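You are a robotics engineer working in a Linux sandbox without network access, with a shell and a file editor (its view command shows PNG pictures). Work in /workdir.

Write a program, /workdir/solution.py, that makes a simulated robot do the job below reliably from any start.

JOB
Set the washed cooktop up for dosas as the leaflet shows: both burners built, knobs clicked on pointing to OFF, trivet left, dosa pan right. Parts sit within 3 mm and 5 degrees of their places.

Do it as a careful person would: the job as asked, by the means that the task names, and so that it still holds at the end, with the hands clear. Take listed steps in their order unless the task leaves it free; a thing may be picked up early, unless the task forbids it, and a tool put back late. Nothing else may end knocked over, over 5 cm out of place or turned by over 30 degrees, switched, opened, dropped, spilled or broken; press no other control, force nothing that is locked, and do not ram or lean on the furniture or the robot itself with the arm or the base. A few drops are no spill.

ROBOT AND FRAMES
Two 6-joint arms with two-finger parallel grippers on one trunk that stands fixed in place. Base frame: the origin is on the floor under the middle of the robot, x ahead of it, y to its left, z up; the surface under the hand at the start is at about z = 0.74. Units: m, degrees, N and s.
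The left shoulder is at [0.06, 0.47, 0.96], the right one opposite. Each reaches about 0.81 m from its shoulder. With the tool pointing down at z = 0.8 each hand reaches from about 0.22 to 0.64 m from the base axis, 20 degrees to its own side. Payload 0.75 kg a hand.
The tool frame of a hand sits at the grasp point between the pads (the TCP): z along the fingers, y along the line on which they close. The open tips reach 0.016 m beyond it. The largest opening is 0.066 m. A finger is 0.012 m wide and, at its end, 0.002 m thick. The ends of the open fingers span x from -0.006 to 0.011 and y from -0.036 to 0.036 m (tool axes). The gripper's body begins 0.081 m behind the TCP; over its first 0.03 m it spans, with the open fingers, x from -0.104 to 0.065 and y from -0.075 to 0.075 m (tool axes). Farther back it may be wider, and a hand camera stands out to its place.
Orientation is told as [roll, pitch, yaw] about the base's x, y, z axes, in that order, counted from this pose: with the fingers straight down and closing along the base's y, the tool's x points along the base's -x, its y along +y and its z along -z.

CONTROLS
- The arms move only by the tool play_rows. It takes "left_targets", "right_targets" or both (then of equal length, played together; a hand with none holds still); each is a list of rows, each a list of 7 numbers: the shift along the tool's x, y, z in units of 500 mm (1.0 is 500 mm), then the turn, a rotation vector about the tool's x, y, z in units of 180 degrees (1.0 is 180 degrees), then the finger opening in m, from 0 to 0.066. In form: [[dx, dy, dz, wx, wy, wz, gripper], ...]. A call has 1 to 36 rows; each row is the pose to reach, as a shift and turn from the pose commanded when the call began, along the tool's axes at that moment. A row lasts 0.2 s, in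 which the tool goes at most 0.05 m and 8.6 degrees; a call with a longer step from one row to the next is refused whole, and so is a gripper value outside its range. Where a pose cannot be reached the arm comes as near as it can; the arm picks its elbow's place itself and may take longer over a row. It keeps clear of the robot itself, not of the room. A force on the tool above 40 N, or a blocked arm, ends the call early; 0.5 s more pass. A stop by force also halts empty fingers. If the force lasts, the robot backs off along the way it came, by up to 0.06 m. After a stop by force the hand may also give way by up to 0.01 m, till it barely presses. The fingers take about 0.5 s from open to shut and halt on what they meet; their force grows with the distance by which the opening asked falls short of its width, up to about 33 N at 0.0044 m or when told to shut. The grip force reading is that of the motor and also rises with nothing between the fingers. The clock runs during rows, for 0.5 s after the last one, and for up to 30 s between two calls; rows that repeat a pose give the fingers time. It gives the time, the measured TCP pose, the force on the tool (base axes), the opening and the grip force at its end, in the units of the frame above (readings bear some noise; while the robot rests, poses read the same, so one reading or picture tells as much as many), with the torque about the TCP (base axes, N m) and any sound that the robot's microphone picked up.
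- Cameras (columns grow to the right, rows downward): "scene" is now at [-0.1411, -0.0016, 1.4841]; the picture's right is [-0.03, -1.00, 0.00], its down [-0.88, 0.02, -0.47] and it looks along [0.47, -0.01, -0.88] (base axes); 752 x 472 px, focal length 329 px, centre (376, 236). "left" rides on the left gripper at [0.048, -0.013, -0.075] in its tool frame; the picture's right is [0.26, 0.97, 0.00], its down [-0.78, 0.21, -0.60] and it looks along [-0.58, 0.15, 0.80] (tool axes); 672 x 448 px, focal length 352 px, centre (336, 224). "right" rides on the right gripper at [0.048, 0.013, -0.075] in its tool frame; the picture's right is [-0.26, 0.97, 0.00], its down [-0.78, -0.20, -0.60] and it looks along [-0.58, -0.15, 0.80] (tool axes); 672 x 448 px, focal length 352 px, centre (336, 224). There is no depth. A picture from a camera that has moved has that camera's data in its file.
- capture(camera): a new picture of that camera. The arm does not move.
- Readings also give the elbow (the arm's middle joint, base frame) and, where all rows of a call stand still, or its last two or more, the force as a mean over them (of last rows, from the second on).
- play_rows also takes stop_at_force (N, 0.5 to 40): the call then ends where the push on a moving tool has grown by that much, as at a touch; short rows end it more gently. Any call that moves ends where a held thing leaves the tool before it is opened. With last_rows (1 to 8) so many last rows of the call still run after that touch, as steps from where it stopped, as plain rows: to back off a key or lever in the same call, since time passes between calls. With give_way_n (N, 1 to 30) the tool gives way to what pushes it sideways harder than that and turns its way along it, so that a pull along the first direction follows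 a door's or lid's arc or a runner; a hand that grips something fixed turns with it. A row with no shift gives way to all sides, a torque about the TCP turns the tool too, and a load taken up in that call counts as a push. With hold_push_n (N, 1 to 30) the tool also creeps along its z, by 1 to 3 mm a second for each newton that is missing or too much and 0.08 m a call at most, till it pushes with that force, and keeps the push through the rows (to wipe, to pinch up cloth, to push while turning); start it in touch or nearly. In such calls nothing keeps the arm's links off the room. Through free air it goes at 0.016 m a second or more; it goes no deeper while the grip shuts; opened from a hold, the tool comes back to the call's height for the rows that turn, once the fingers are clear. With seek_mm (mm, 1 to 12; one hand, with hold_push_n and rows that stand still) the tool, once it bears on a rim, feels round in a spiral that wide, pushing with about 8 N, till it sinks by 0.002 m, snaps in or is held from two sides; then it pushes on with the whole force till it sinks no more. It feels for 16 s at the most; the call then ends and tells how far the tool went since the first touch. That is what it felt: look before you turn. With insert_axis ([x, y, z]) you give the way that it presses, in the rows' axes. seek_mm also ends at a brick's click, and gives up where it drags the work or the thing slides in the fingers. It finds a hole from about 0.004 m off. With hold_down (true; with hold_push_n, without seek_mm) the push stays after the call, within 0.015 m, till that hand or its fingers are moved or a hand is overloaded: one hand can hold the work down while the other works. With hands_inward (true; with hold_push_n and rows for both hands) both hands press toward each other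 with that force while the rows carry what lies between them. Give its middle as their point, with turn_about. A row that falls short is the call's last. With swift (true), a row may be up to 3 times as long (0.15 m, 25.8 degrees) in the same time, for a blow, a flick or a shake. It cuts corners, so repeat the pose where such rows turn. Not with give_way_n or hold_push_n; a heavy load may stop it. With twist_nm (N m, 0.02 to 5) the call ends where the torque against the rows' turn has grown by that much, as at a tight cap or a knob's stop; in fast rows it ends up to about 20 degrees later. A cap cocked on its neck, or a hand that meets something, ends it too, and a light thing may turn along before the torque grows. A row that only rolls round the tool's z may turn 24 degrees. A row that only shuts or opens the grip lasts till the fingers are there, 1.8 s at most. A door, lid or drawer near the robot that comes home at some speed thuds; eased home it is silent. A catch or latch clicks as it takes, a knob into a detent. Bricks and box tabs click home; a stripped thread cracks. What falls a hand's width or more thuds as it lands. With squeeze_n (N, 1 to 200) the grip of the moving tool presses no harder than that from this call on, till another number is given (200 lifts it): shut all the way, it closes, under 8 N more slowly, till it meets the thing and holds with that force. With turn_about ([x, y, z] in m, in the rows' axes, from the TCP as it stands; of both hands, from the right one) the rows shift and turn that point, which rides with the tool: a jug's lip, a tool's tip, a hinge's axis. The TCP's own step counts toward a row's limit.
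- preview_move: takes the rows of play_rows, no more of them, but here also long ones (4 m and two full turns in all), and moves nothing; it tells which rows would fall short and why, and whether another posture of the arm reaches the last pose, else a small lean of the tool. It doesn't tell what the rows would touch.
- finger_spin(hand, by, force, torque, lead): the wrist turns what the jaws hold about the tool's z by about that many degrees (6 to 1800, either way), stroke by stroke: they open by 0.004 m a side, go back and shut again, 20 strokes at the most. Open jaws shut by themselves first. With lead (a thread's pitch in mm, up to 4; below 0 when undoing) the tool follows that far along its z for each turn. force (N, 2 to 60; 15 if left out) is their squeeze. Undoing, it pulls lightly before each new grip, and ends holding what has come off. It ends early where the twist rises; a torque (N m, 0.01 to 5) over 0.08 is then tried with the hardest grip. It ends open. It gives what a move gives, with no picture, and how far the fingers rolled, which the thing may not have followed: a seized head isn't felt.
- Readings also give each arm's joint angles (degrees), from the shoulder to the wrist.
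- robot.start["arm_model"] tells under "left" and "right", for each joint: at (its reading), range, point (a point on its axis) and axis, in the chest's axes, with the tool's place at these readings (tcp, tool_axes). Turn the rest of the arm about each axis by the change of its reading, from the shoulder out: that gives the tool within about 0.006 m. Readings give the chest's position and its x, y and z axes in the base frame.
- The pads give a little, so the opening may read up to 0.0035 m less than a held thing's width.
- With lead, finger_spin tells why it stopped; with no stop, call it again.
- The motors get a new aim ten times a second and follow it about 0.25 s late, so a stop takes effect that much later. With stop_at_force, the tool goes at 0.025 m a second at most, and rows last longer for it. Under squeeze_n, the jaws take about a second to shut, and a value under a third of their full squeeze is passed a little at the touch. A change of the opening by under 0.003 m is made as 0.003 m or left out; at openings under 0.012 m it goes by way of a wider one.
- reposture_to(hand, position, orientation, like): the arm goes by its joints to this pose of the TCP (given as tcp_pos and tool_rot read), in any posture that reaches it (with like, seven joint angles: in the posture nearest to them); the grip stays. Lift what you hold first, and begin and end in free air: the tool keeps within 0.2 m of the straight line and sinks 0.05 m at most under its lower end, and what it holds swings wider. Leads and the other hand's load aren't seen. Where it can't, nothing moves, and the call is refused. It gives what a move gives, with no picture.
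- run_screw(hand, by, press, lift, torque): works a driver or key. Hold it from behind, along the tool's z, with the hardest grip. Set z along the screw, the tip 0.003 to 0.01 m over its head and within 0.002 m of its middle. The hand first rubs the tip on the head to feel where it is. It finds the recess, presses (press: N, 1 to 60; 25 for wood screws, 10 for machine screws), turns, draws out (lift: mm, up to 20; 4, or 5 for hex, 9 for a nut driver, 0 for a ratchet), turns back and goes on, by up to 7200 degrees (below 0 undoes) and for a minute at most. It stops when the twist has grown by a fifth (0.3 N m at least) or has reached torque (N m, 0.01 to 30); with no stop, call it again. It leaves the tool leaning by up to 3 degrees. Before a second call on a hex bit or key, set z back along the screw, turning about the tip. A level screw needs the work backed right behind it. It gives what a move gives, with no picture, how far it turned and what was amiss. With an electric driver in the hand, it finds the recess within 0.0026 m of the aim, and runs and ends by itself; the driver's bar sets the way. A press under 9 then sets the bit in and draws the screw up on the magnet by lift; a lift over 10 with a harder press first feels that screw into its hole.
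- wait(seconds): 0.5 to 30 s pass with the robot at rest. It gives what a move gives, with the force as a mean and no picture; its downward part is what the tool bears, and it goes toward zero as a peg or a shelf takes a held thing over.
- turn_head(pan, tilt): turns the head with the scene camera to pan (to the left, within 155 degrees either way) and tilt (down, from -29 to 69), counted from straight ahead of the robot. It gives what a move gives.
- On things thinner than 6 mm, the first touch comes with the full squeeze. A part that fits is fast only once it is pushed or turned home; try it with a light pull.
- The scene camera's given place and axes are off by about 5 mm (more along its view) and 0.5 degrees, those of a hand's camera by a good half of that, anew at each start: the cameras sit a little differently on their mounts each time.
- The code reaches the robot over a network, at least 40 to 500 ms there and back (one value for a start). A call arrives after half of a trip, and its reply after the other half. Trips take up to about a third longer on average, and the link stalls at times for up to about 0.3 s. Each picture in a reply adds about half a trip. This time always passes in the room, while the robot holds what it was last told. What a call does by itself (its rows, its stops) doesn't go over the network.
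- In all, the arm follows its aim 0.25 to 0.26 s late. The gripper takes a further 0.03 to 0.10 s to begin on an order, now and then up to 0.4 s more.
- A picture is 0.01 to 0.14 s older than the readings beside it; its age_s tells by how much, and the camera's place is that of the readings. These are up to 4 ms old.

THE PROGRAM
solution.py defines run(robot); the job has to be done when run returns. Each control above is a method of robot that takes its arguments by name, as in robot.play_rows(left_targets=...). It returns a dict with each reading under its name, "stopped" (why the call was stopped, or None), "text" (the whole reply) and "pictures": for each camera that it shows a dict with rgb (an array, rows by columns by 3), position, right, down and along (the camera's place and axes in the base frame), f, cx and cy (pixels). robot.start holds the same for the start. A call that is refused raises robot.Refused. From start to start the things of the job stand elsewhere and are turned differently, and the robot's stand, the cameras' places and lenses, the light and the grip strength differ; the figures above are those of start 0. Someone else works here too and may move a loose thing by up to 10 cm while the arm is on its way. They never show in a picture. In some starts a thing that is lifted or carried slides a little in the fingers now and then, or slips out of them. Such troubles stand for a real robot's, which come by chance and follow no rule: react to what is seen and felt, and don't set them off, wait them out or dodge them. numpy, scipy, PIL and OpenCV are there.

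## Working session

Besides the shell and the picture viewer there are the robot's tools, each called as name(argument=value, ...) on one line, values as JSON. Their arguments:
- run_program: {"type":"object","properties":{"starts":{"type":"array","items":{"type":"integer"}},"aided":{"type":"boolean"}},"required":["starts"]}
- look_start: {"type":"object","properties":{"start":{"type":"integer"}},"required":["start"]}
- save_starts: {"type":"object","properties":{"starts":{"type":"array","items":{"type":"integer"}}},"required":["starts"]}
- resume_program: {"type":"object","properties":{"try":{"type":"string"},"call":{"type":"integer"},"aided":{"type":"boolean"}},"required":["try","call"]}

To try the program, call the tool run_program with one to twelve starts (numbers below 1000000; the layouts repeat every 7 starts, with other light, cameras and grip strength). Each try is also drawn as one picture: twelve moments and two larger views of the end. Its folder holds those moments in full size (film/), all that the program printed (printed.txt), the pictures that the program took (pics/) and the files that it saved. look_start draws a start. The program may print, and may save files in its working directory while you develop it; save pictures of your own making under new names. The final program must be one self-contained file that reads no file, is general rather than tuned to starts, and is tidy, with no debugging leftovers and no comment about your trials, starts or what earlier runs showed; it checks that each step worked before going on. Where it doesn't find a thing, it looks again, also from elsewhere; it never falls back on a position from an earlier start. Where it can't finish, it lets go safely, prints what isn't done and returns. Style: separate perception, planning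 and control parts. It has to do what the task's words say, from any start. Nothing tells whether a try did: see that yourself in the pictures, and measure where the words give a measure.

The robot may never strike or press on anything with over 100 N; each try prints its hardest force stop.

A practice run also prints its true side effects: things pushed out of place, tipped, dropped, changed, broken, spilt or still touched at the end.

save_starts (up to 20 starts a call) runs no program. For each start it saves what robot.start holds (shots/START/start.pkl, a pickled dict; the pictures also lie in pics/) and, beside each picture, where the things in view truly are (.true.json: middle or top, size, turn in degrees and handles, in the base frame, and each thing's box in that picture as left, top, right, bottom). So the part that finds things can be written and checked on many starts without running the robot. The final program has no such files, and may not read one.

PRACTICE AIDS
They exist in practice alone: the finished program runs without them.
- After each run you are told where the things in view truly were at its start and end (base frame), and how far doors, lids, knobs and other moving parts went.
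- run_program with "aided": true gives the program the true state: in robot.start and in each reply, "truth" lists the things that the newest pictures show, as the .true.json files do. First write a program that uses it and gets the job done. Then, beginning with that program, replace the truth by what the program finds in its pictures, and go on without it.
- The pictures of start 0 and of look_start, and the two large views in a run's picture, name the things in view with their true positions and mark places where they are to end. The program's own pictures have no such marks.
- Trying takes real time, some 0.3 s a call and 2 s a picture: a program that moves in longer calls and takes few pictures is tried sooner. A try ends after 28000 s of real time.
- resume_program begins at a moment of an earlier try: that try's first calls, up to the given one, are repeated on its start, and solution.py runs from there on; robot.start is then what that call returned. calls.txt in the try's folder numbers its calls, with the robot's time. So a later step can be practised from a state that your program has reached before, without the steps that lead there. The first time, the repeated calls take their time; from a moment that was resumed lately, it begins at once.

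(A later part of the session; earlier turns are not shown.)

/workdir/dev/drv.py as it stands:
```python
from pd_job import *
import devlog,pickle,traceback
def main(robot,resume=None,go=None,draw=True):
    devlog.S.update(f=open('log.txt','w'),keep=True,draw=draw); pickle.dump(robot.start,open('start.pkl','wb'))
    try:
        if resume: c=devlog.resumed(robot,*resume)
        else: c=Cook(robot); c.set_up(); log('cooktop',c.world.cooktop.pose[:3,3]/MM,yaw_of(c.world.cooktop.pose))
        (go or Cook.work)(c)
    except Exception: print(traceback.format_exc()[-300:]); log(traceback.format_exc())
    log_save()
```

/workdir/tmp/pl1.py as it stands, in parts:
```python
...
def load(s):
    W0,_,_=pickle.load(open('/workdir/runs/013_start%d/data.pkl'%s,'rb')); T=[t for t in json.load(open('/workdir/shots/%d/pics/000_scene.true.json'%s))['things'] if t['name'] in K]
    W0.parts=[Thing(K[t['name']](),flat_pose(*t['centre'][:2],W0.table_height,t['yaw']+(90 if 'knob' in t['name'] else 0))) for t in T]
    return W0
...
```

resume_program(try="042_start1", call=297, aided=true)

```text
start 1: the program ran to its end; ended at 945 s after 95 calls; force stops 0; side effects: hob knob right is still touched; picture: runs/043_start1/film.png
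truly, at the start (base frame, m): burner cup middle [0.344, 0.085, 0.776], turned -83.0 degrees; washed drip tray middle [0.289, 0.223, 0.747], turned -90.0 degrees; brass burner crown middle [0.353, -0.101, 0.748], turned -107.0 degrees; washed pan support middle [0.608, 0.325, 0.755], turned -50.0 degrees; burner cup middle [0.347, -0.003, 0.776], turned -85.0 degrees; washed drip tray middle [0.308, -0.495, 0.747], turned -98.0 degrees; brass burner crown middle [0.241, -0.068, 0.748], turned -107.0 degrees; washed pan support middle [0.329, 0.466, 0.755], turned -42.0 degrees; washed trivet middle [0.339, -0.311, 0.745], turned -91.0 degrees; washed dosa pan middle [0.62, -0.458, 0.753], turned -3.0 degrees; cooktop knob middle [0.235, 0.076, 0.756], turned -50.0 degrees; cooktop knob middle [0.351, -0.191, 0.756], turned -138.0 degrees
truly, at the end (base frame, m): burner cup middle [0.585, 0.085, 0.8], turned -114.0 degrees; washed drip tray middle [0.586, 0.082, 0.83], turned -67.0 degrees; brass burner crown middle [0.584, -0.185, 0.838], turned -106.0 degrees; washed pan support middle [0.608, 0.325, 0.755], turned -50.0 degrees; burner cup middle [0.585, -0.185, 0.8], turned -75.0 degrees; washed drip tray middle [0.583, -0.184, 0.83], turned 60.0 degrees; brass burner crown middle [0.584, 0.085, 0.838], turned 11.0 degrees; washed pan support middle [0.329, 0.466, 0.755], turned -42.0 degrees; washed trivet middle [0.339, -0.311, 0.745], turned -91.0 degrees; washed dosa pan middle [0.62, -0.458, 0.753], turned -3.0 degrees; cooktop knob middle [0.419, 0.085, 0.853], turned -91.0 degrees; cooktop knob middle [0.419, -0.185, 0.853], turned -98.0 degrees
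```

```bash
cd /workdir; grep "PECK\|TRUTH peck\|SEEK\|TRUTH seek\|Error\|  >" runs/043*/log.txt | sed 's/^\[[0-9]* //; s/dyaw.*//' | cut -c1-1000
```

```text
804s] PECK (0, 0) [ 0.29 -0.65 14.68] [-0.82 -0.79  8.33] [-0.31 -1.87  4.15] [4.2, 3.9, 1.4]
804s] TRUTH peck Knob [ 418. -187.  860.] z [842. 879.] yaw -4 tilt 5 | est-true [-5.2  -2.08 -1.19] 
815s] PECK (1.5, 0) [ 1.23  0.23 13.91] [ 1.39  1.75 10.47] [ 1.34  1.36 10.23] [1.6, 0.5, 5.5]
815s] TRUTH peck Knob [ 420. -183.  866.] z [848. 885.] yaw -4 tilt 5 | est-true [-5.64 -3.03 -1.11] 
824s] PECK (-1.5, 0) [-1.49 -0.15 14.4 ] [-2.07 -0.44  9.54] [-0.82 -1.83  5.95] [0.9, 0.1, -0.6]
824s] TRUTH peck Knob [ 418. -186.  862.] z [844. 880.] yaw -4 tilt 5 | est-true [-5.77 -3.13 -1.38] 
836s] PECK (0, 1.5) [ 0.11  1.89 14.56] [ 0.57  2.72 10.42] [ 0.54  2.54 10.31] [2.3, 1.8, 4.2]
836s] TRUTH peck Knob [ 419. -182.  866.] z [848. 885.] yaw -4 tilt 5 | est-true [-5.48 -2.86 -1.03] 
852s] PECK (0, -1.5) [-0.46 -1.46 14.74] [ 0.04 -2.09  8.36] [-0.55 -2.39  6.73] [4.2, 2.5, 1.3]
852s] TRUTH peck Knob [ 418. -187.  862.] z [845. 880.] yaw -4 tilt 4 | est-true [-5.51 -2.59 -0.6 ] 
871s] PECK (2.5, 0) [ 2.06 -0.1  15.09] [ 3.3   1.53 10.78] [ 3.28  0.91 10.53] [1.1, 1.4, 5.1]
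871s] TRUTH peck Knob [ 422. -184.  866.] z [848. 884.] yaw -4 tilt 5 | est-true [-5.74 -2.46 -0.8 ] 
882s] PECK (-2.5, 0) [-2.51  0.28 15.82] [-0.68  0.19 10.31] [-1.08 -2.06  7.22] [-0.6, 0.0, -0.4]
882s] TRUTH peck Knob [ 418. -186.  863.] z [845. 881.] yaw -5 tilt 4 | est-true [-6.07 -3.31 -1.11] 
891s] PECK (0, 2.5) [-0.47  2.51 15.17] [ 0.69  3.47 10.63] [ 0.82  3.49 10.51] [2.4, 1.7, 10.7]
891s] TRUTH peck Knob [ 419. -181.  866.] z [849. 884.] yaw -5 tilt 4 | est-true [-5.19 -2.9  -0.83] 
904s] PECK (0, -2.5) [ 0.18 -2.6  14.71] [-0.61 -2.09  8.  ] [-0.64 -2.89  7.16] [-0.7, 1.1, 0.8]
904s] TRUTH peck Knob [ 418. -187.  863.] z [846. 881.] yaw -5 tilt 4 | est-true [-5.61 -3.15 -1.17] 
918s] PECK (0, 0) [-0.23 -0.33 15.93] [-0.5  -1.19  8.37] [-0.53 -2.25  4.86] [0.8, 0.7, -3.8]
918s] TRUTH peck Knob [ 419. -186.  861.] z [843. 878.] yaw -5 tilt 3 | est-true [-6.43 -3.42 -1.48] 
945s]   > heard: snap
945s] SEEK [-0.65  2.61 10.73] [ 0.56 -0.54 -3.12] time_s: 944.8 | left_tcp_pos: [0.28, 0.5173, 1.0797] | left_tool_rot: [-1.3, 0.1, 0.9] | left_contact_force: [-0.8, 0.3, -0.9] | left_mean force: [0.02, 0.02, 0.0] | left_wrist_torque: [-0.02, 0.0, -0.02] | left_finger_gap: 0.066 | left_gripper_force: 0.0 | left_joint angles: [-13.3, -25.0, 0.0, 110.7, 1.3, 94.7, -12.4] | left_elbow: [-0.011, 0.453, 1.2571] | right_tcp_pos: [0.4149, -0.1866, 0.8573] | right_tool_rot: [1.1, -28.0, 54.4] | right_contact_force: [-2.4, -0.7, 4.3] | right_mean force: [-0.37, -0.07, 10.1] | right_wrist_torque: [-0.36, -0.36, -0.32] | right_finger_gap: 0.04 | right_gripper_force: 24.7 | right_joint angles: [34.0, 16.2, 0.0, 115.1, 25.5, 24.8, -41.7] | right_elbow: [0.1769, -0.3911, 1.2318] | right joints allow a turn about the tool's z of: [210.0, -130.0] | the right tool went since the first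 touch: [-0.0012, -0.0053, -0.0139] | chest position: [-0.0002, -0.000
945s] TRUTH seek Knob [ 419. -185.  853.] z [837. 869.] yaw -8 tilt 0 | est-true [-5.91 -3.36 -1.46] 
```

```bash
cd /workdir; python3 - <<'E'
import pickle,glob
L=pickle.load(open(glob.glob('runs/043*/log.pkl')[0],'rb'))
n,k,r=L[-2]; print(k); print(r['stopped']); print(r['text'][850:]); print([x for x in r if x not in L[-3][2]])
print(L[-3][2]['right_tcp_pos'],L[-3][2]['right_tool_rot'],r['right_tcp_pos'],r['right_tool_rot'],len(L))
E
grep -rn "hold_push_n" dev/*.py | grep -v "^dev/e6" | cut -c1-220 | head
```

```text
{'right_targets': [[0.0, 0.0, 0.0, 0.0, 0.0, 0.0, 0.0], [0.0, 0.0, 0.0, 0.0, 0.0, 0.0, 0.0]], 'hold_push_n': 25, 'seek_mm': 5, 'insert_axis': [0.45715722303413797, -0.02179407804258283, 0.8891188287231293]}
stopped in row 2 (right hand): it sank and bears again, or is held from two sides; the commanded pose is now the measured one
, -0.0002, 0.9601]
chest axes: [[1.0, 0.0, 0.0002], [0.0, 1.0, 0.0001], [-0.0002, -0.0001, 1.0]]
head pan, tilt: [0.0, 52.1]
heard: snap
stopped in row 2 (right hand): it sank and bears again, or is held from two sides; the commanded pose is now the measured one
['left_mean force', 'right_mean force', 'the right tool went since the first touch', 'heard', 'stopped in row 2 (right hand)']
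[0.4144, -0.1828, 0.8714] [2.0, -26.1, 53.1] [0.4149, -0.1866, 0.8573] [1.1, -28.0, 54.4] 95
```

```bash
cd /workdir; python3 - <<'E'
import pickle,glob,cv2,numpy as np
L=pickle.load(open('runs/042_start1/log.pkl','rb'))
out=[]
for n in (230,250,272):
    p=list(L[n-1][2]['pictures'].values())[0]['rgb']; f=cv2.imread('runs/042_start1/fits/%d_burner_crown.jpg'%n)
    out.append(np.vstack([cv2.resize(p[95:255,258:418,::-1].astype(np.uint8),None,fx=3.6,fy=3.6,interpolation=cv2.INTER_CUBIC),cv2.resize(f[142:382,387:627],(576,576),interpolation=cv2.INTER_CUBIC)]))
cv2.imwrite('tmp/a.png',np.hstack(out))
E
```

```text
(no output)
```

View /workdir/tmp/a.png

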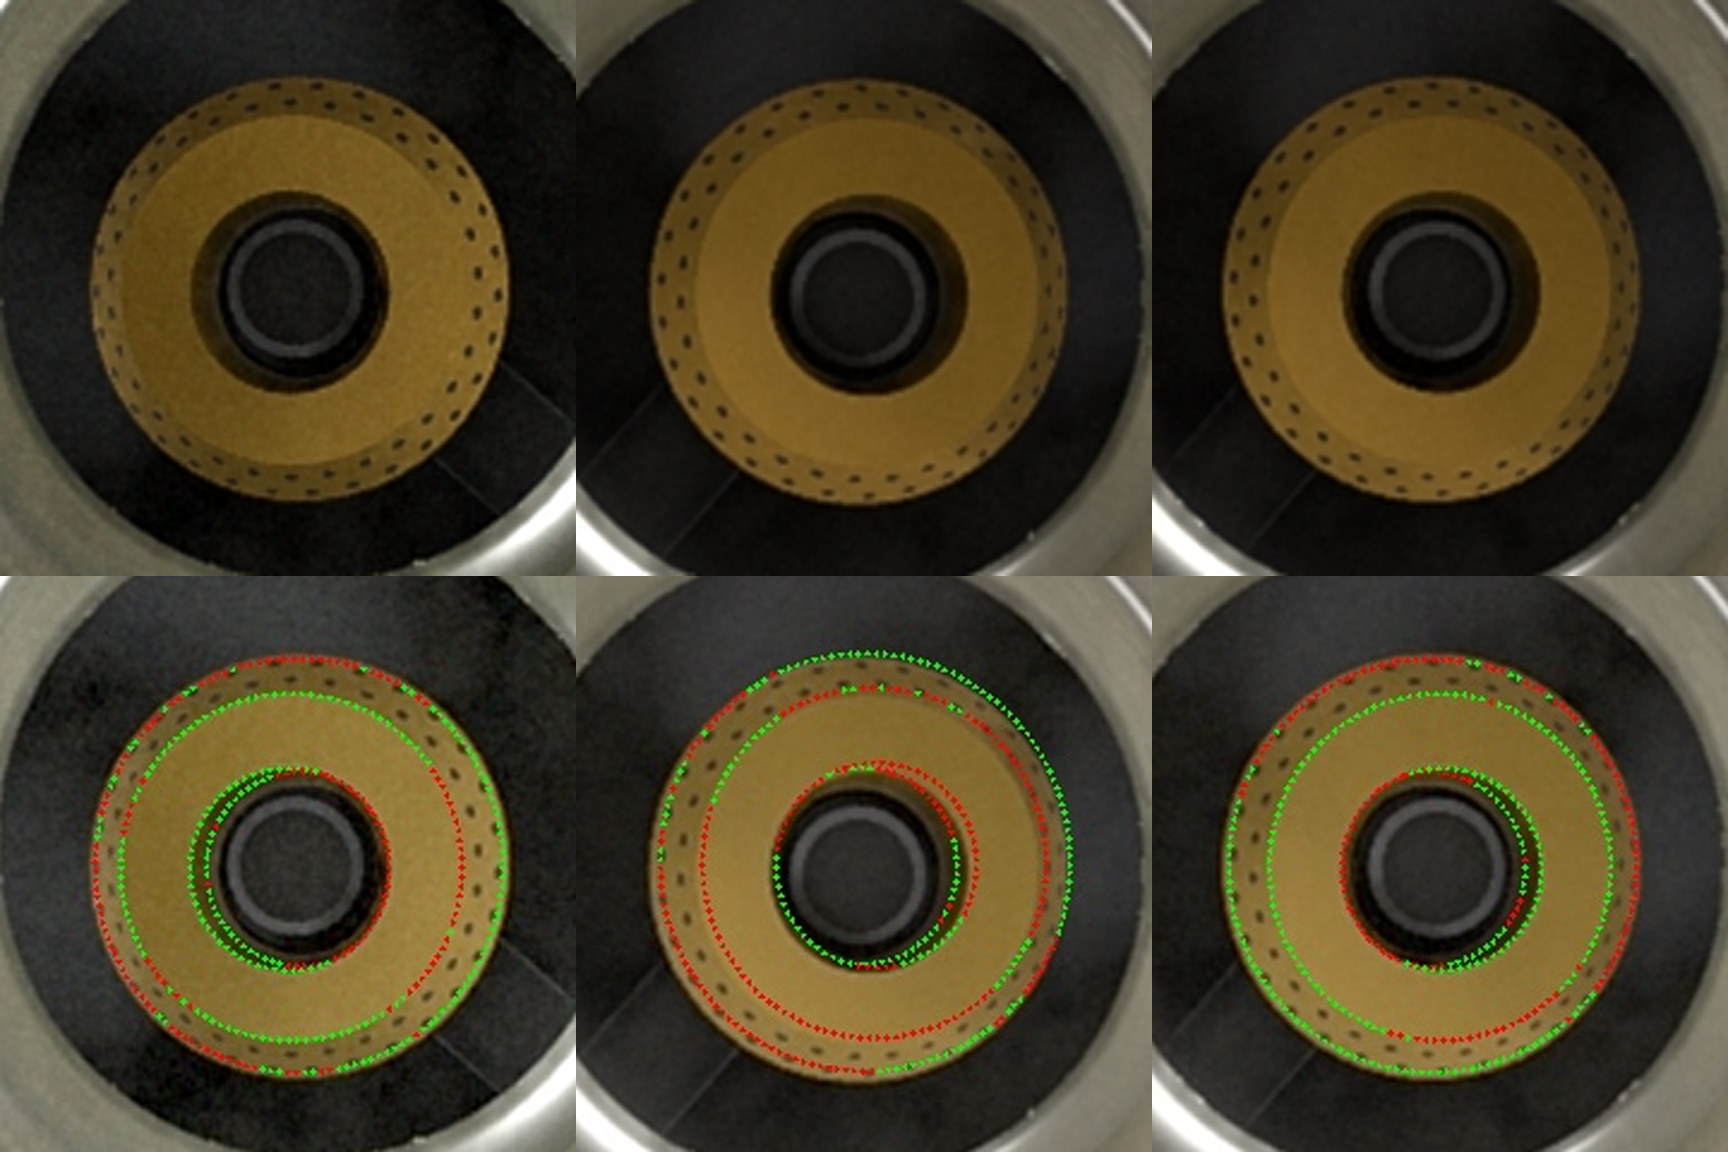

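```bash
cd /workdir; wc -l dev/p*.py dev/drv.py dev/devlog.py; cat solution.py
```

```text
   118 dev/p0_geometry.py
   354 dev/p1_edges.py
    59 dev/p2_gripper.py
    62 dev/p3_kinematics.py
   185 dev/p4_shapes.py
   223 dev/p5_world.py
   103 dev/p6_search.py
   173 dev/p7_paths.py
   189 dev/p8_grips.py
   121 dev/p8b_pan.py
   177 dev/p9_arm.py
   142 dev/pa_looks.py
   209 dev/pb_hands.py
     9 dev/pc_pan.py
   143 dev/pd_job.py
    10 dev/drv.py
    54 dev/devlog.py
  2331 total
import sys; sys.path.insert(0,'/workdir/dev')
from e6 import *
def run(robot): main(robot,('042_start1',297),go)
```

```bash
cd /workdir/dev; cat p0_geometry.py p4_shapes.py
```

```text
import copy
import math
from dataclasses import dataclass, replace
from functools import cached_property
from itertools import product

import cv2
import numpy as np
from scipy.linalg import block_diag
from scipy.spatial.transform import Rotation
from devlog import log, log_fit, log_call, log_save, log_truth, log_misfit, U6, checkpoint  #dev

# ======================================================================================
# Geometry: poses are 4 x 4 matrices, lengths are in m, named angles in degrees.
# ======================================================================================

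MM = 0.001
DEG = np.pi / 180
UP = np.array([0.0, 0.0, 1.0])
FINGERS_DOWN = np.diag([-1.0, 1.0, -1.0])


def turn(vector):
    return cv2.Rodrigues(np.asarray(vector, float))[0]


def turn_vector(matrix):
    return Rotation.from_matrix(matrix).as_rotvec()


def rot_x(angle):
    cos, sin = math.cos(angle * DEG), math.sin(angle * DEG)
    return np.array([[1, 0, 0], [0, cos, -sin], [0, sin, cos]])


def rot_y(angle):
    cos, sin = math.cos(angle * DEG), math.sin(angle * DEG)
    return np.array([[cos, 0, sin], [0, 1, 0], [-sin, 0, cos]])


def rot_z(angle):
    cos, sin = math.cos(angle * DEG), math.sin(angle * DEG)
    return np.array([[cos, -sin, 0], [sin, cos, 0], [0, 0, 1]])


def pose(position=(0, 0, 0), rotation=None):
    matrix = np.eye(4)
    matrix[:3, 3] = position
    if rotation is not None:
        matrix[:3, :3] = rotation
    return matrix


def flat_pose(x, y, z, yaw=0.0):
    return pose((x, y, z), rot_z(yaw))


def inverse(matrix):
    return pose(-matrix[:3, :3].T @ matrix[:3, 3], matrix[:3, :3].T)


def apply(matrix, points):
    return np.asarray(points) @ matrix[:3, :3].T + matrix[:3, 3]


def shifted(matrix, shift):
    return pose(matrix[:3, 3] + shift, matrix[:3, :3])


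def hinge(point, rotation):
    """The motion that turns things about a point."""
    return pose(point - rotation @ point, rotation)


def nudge(delta):
    """The pose of a small shift delta[:3] and turn delta[3:]."""
    return pose(delta[:3], turn(delta[3:]))


def difference(first, second):
    """The nudge that leads from the first pose to the second, in the first one's axes."""
    step = inverse(first) @ second
    return np.r_[step[:3, 3], turn_vector(step[:3, :3])]


def yaw_of(matrix):
    return np.arctan2(matrix[1, 0] - matrix[0, 1], matrix[0, 0] + matrix[1, 1]) / DEG


def lean_of(matrix):
    return np.arccos(np.clip(matrix[2, 2], -1, 1)) / DEG


def wrap(angle, period=360.0):
    return (angle + period / 2) % period - period / 2


def norm(vector):
    return float(np.linalg.norm(vector))


def unit(vectors):
    return vectors / np.maximum(np.linalg.norm(vectors, axis=-1, keepdims=True), 1e-12)


def spread(shift_mm, turn_deg):
    """Covariance of a nudge from its standard deviations (one or three values each)."""
    return np.diag(np.r_[np.broadcast_to(shift_mm, 3) * MM, np.broadcast_to(turn_deg, 3) * DEG] ** 2)


def adjoint(frame):
    """Turns a nudge of `frame` into the same motion as a nudge of the frame in which `frame` is given."""
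    axes = frame[:3, :3]
    return np.block([[axes, np.cross(frame[:3, 3], axes.T).T], [np.zeros((3, 3)), axes]])


def carry_spread(covariance, frame):
    return adjoint(frame) @ covariance @ adjoint(frame).T
from p3_kinematics import *  #dev

# ======================================================================================
# Perception 2: the things of the job. Each has its origin in the middle of its foot.
# `hulls` are convex pieces that cover it; `period` is the turn after which it looks the same.
# ======================================================================================


def rim_points(radius, height, count=16, centre=(0, 0), arc=(0, 360)):
    angle = np.linspace(*arc, count) * DEG
    return np.c_[centre[0] + radius * np.cos(angle), centre[1] + radius * np.sin(angle), np.full(count, height)]


def drum(*rims, count=21):
    """A convex hull round (radius, height) pairs in mm."""
    return np.vstack([rim_points(radius * MM, height * MM, count) for radius, height in rims])


def hoop(*rims):
    """Convex pieces of a ring whose section has these (radius, height) corners in mm."""
    return [np.vstack([rim_points(radius * MM, height * MM, 3, arc=(angle, angle + 20)) for radius, height in rims])
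            for angle in range(0, 360, 20)]


def block(xs, ys, zs):
    return np.array([(x, y, z) for x in xs for y in ys for z in zs], float)


PLATFORM = block((-0.3, 0.185), (-0.62, 0.62), (0.835,))
ARM_BASES = [rim_points(0.11, 1.0, centre=(0.06, 0.47 * side)) for side in (-1, 1)]


class Cooktop:
    """Its origin lies on the top, halfway between the burners; x points to the back."""
    name, period, height, roughness, least_support = "cooktop", 360, 0.0, 0.0, 0.5
    ABOVE_TABLE = 0.0937
    BURNER_Y, DIAL_X, WELL_RADIUS = 0.135, -0.1657, 0.0834
    FRONT, BACK, HALF_WIDTH = -0.2047, 0.1258, 0.2698
    SOCKET_TOP, DIAL_TOP = -0.0428, 0.0019
    LABELS = ((0.037, 0.0), (0.0, 0.0459), (-0.012, -0.0449))
    hulls = [block((FRONT, BACK), (-HALF_WIDTH, HALF_WIDTH), (0,))]
    SURROUNDINGS = (block((0.18, 0.4), (-0.24, 0.24), (0.06,)), block((0.21, 0.4), (-0.24, 0.24), (0.32,)),
                    block((0.39, 0.6), (-1.2, 1.2), (0.6,)), block((0.073, 0.085), (0.27, 0.292), (-0.037,)))

    def __init__(self):
        lines = [rectangle(self.FRONT, self.BACK, -self.HALF_WIDTH, self.HALF_WIDTH, 0, 0, weight=0.25, step=3 * MM)]
        sockets = []
        for y in (-self.BURNER_Y, self.BURNER_Y):
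            lines.append(circle(self.WELL_RADIUS, 0, 1, centre=(0, y), step=2 * MM))
            lines.append(circle(0.0265, self.DIAL_TOP, -1, centre=(self.DIAL_X, y), weight=0.5))
            for label_x, label_y in np.add(self.LABELS, (self.DIAL_X, y)):
                lines.append(rectangle(label_x - 0.0054, label_x + 0.0054, label_y - 0.0139, label_y + 0.0139,
                                       0.0002, 1))
            sockets += [circle(radius, self.SOCKET_TOP, sign, centre=(0, y), weight=0.5)
                        for radius, sign in ((0.024, -1), (0.0184, 1))]
        self.top, self.sockets = Outline.join(lines), Outline.join(sockets)

    def outline(self, eye):
        points = self.sockets.points
        crossing = points + (eye - points) * -points[:, 2:] / (eye[2] - points[:, 2:])
        off_burner = np.hypot(crossing[:, 0], crossing[:, 1] - np.sign(points[:, 1]) * self.BURNER_Y)
        lines = [self.top, self.sockets[off_burner < self.WELL_RADIUS - 3 * MM]]
        for y in (-self.BURNER_Y, self.BURNER_Y):
            lines += flanks((0.0027, 0.003), (0.0027, 0.011), eye, -1, YELLOW, centre=(self.DIAL_X, y))
        return Outline.join(lines)


class Part:
    """A loose part. A search tries it at `scan_turns`; `least_support` of its outline has to show."""
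    period, roughness, scan_turns, least_support = 0, 0.0, (0,), 0.45

    @cached_property
    def height(self):
        return max(hull[:, 2].max() for hull in self.hulls)

    @cached_property
    def skin(self):
        return np.unique(np.vstack(self.hulls).round(5), axis=0)

    @cached_property
    def radius(self):
        return np.hypot(*self.skin[:, :2].T).max()


class Cup(Part):
    name = "burner cup"
    BODY = Lathe([(0, 0), (15, 0), (15, 30.2), (28.7, 45.1), (28.7, 64.7), (10.9, 64.7), (10.9, 69.8), (9.5, 72.2),
                  (0, 72.2)], rims=(1, 3, 4, 5, 6))
    BORE = circle(0.0078, 0.0722, 1)
    hulls = [drum((15, 0), (15, 30)), drum((15, 30), (29, 45), (29, 65)), drum((11, 65), (11, 72.5))]

    def outline(self, eye):
        return Outline.join([self.BODY.outline(eye, 0), self.BORE])


class Crown(Part):
    name = "burner crown"
    BODY = Lathe([(14, 0), (28.4, 0), (28.4, 8.2), (22.8, 15.8), (13.3, 15.8)], rims=range(5))
    hulls = [drum((29, 0), (29, 8.1), (23.2, 15.8))]

    def outline(self, eye):
        return self.BODY.outline(eye, -1, YELLOW)


class Knob(Part):
    """Its pointer shows along x."""
    name, period, scan_turns = "knob", 360, range(0, 360, 30)
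    SKIRT = Lathe([(0, 0), (21.5, 0), (20, 13.8), (8, 18.8), (0, 18.8)], rims=(1, 2))
    FIN = np.array([(20, -3.1), (20, 3.1), (0, 5.7), (-19.4, 5.2), (-19.4, -5.2), (0, -5.7)]) * MM
    TOP = 0.0323
    POINTER = rectangle(0.0037, 0.019, -0.0016, 0.0016, TOP, -1, weight=1.5, trim=0.3 * MM)
    hulls = [drum((22.4, 0), (21, 15)), np.vstack([np.c_[FIN, np.full(6, 0.015)], np.c_[FIN, np.full(6, TOP)]])]

    def outline(self, eye):
        skirt = self.SKIRT.outline(eye, 1, inner_weight=0)
        crossing = skirt.points + (eye - skirt.points) * (0.022 - skirt.points[:, 2:]) / (eye[2] - skirt.points[:, 2:])
        behind_fin = (np.abs(crossing[:, :2]) < (0.028, 0.011)).all(1)
        fin = Outline.join(prism(self.FIN, 0.015, self.TOP, eye, 1))
        clear = ~self.SKIRT.pierced(fin.points, fin.points - eye) & (fin.points[:, 2] > 0.017)
        return Outline.join([skirt[~behind_fin & (skirt.weight > 0)], fin[clear], self.POINTER])


class Tray(Part):
    name, roughness, least_support = "drip tray", 0.8 * MM, 0.3
    HOLE, LIP_TOP = 0.048, 0.004
    RIM, LIP = circle(0.0878, 0.0105, 0, step=1.5 * MM), circle(0.049, 0.0015, 0, step=1.5 * MM)
    hulls = hoop((46.5, 0), (46.5, 4), (89.5, 9), (86, 14))

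    def outline(self, eye):
        edges = Outline.join([silhouette(self.RIM, 0.0017, 0.0017, eye, 1),
                              silhouette(self.LIP, 0.0024, 0.0024, eye, -1)])
        return Outline.join([edges, tinted(edges, 0, 0.5)])


class Support(Part):
    name, period = "pan support", 90
    RING = circle(0.096, 0.0026, 1, step=2 * MM)
    PRONG = np.array([(44, 27.5), (66, 22.5), (84, 11.7), (89, 8), (98, 8), (98, 27.5), (96, 30.8), (45.7, 30.8)]) * MM
    PRONG_FRAMES = [pose(rotation=rot_z(angle) @ rot_x(90)) for angle in (0, 90, 180, 270)]
    hulls = hoop((90.4, 0), (90.4, 7), (102, 7), (102, 0)) + [
        apply(frame, [(r * MM, z * MM, side * MM) for r, z in ((44, 27), (44, 30.8), (98, 30.8), (98, 7), (89, 7))
                      for side in (-1, 1)]) for frame in PRONG_FRAMES]

    def outline(self, eye):
        lines = [silhouette(self.RING, 0.0056, 0.0038, eye, side) for side in (-1, 1)]
        for frame in self.PRONG_FRAMES:
            edges = Outline.join(prism(self.PRONG, -1.1 * MM, 1.1 * MM, apply(inverse(frame), eye), 1)).moved(frame)
            lines.append(edges[edges.points[:, 2] > 0.0125])
        return Outline.join(lines)


class Trivet(Part):
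    """Its crossed prongs lie toward +y."""
    name, period, roughness, scan_turns, least_support = "trivet", 360, 1.0 * MM, range(0, 180, 9), 0.3
    OUTSIDE = Outline.join([chain(np.c_[side, (4.3, 4.3)] * MM, 1) for side in (
        ((48.4, -47), (48.4, 47)), ((52, 43), (-52, 43)), ((-48.4, 47), (-48.4, -47)), ((-52, -43), (52, -43)))])
    INSIDE = Outline.join([chain(np.c_[side, (4.3, 4.3)] * MM, 1) for side in (
        ((47, -21), (47, 6)), ((14, 42.4), (-15, 42.4)), ((-48.4, 8), (-48.4, -20)), ((-27, -42.7), (26, -42.7)))])
    PRONGS = Outline.join([chain(np.c_[corners, np.full(len(corners), 7)] * MM, 1, trim=0.3 * MM) for corners in (
        ((-29.8, -31.1), (-19.7, -21.9), (-23.4, -16.2), (-38.2, -24.3)),
        ((38.4, -25.6), (22.4, -15.1), (15.5, -17.9), (28.5, -30.9)),
        ((-37.5, 10.5), (-34.2, 15.7), (-21, 22.3), (-17.9, 32.5)),
        ((16.9, 32.9), (19.7, 25.2), (18.2, 20.1), (20.8, 15.1), (26.1, 18.8), (34.4, 14), (38.9, 8.2)))])
    hulls = [block(xs, ys, (0, 9)) * MM for side in (-1, 1) for xs, ys in (
        ((39 * side, 57.5 * side), (-52, 0, 52)), ((-57.5, 0, 57.5), (34 * side, 52 * side)),
        ((17 * side, 40 * side), (15, 35)), ((17 * side, 40 * side), (-15, -35)))]

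    def outline(self, eye):
        edges = Outline.join([silhouette(self.OUTSIDE, 0.0085, 0.0043, eye, 1),
                              silhouette(self.INSIDE, 0.0085, 0.0043, eye, -1), self.PRONGS])
        return Outline.join([edges, tinted(edges, 1)])


class Pan(Part):
    """Its ears lie along x."""
    name, period = "dosa pan", 180
    HALF_EAR = np.array([(121.3, -32.4, 21.5), (134.3, -26.9, 22.3), (149.3, -21.2, 23.1), (161.3, -15.3, 23.8),
                         (169.3, -10.2, 24.3), (173.8, -3.9, 24.6)]) * MM
    EAR = np.vstack([HALF_EAR, HALF_EAR[::-1] * [1, -1, 1]])
    EDGES = Outline.join([circle(0.1232, 0.0221, 1, step=2 * MM, arc=(18, 162)), chain(EAR, 1, trim=0)])
    hulls = [drum((100, 0), (125.5, 20.5), (123.5, 24), count=73)] + [
        np.vstack([ear + 1.5 * MM * UP, ear - 3 * MM * UP]) for ear in (EAR, EAR * [-1, 1, 1])]

    def outline(self, eye):
        return Outline.join([self.EDGES, self.EDGES.moved(pose(rotation=rot_z(180)))])
```

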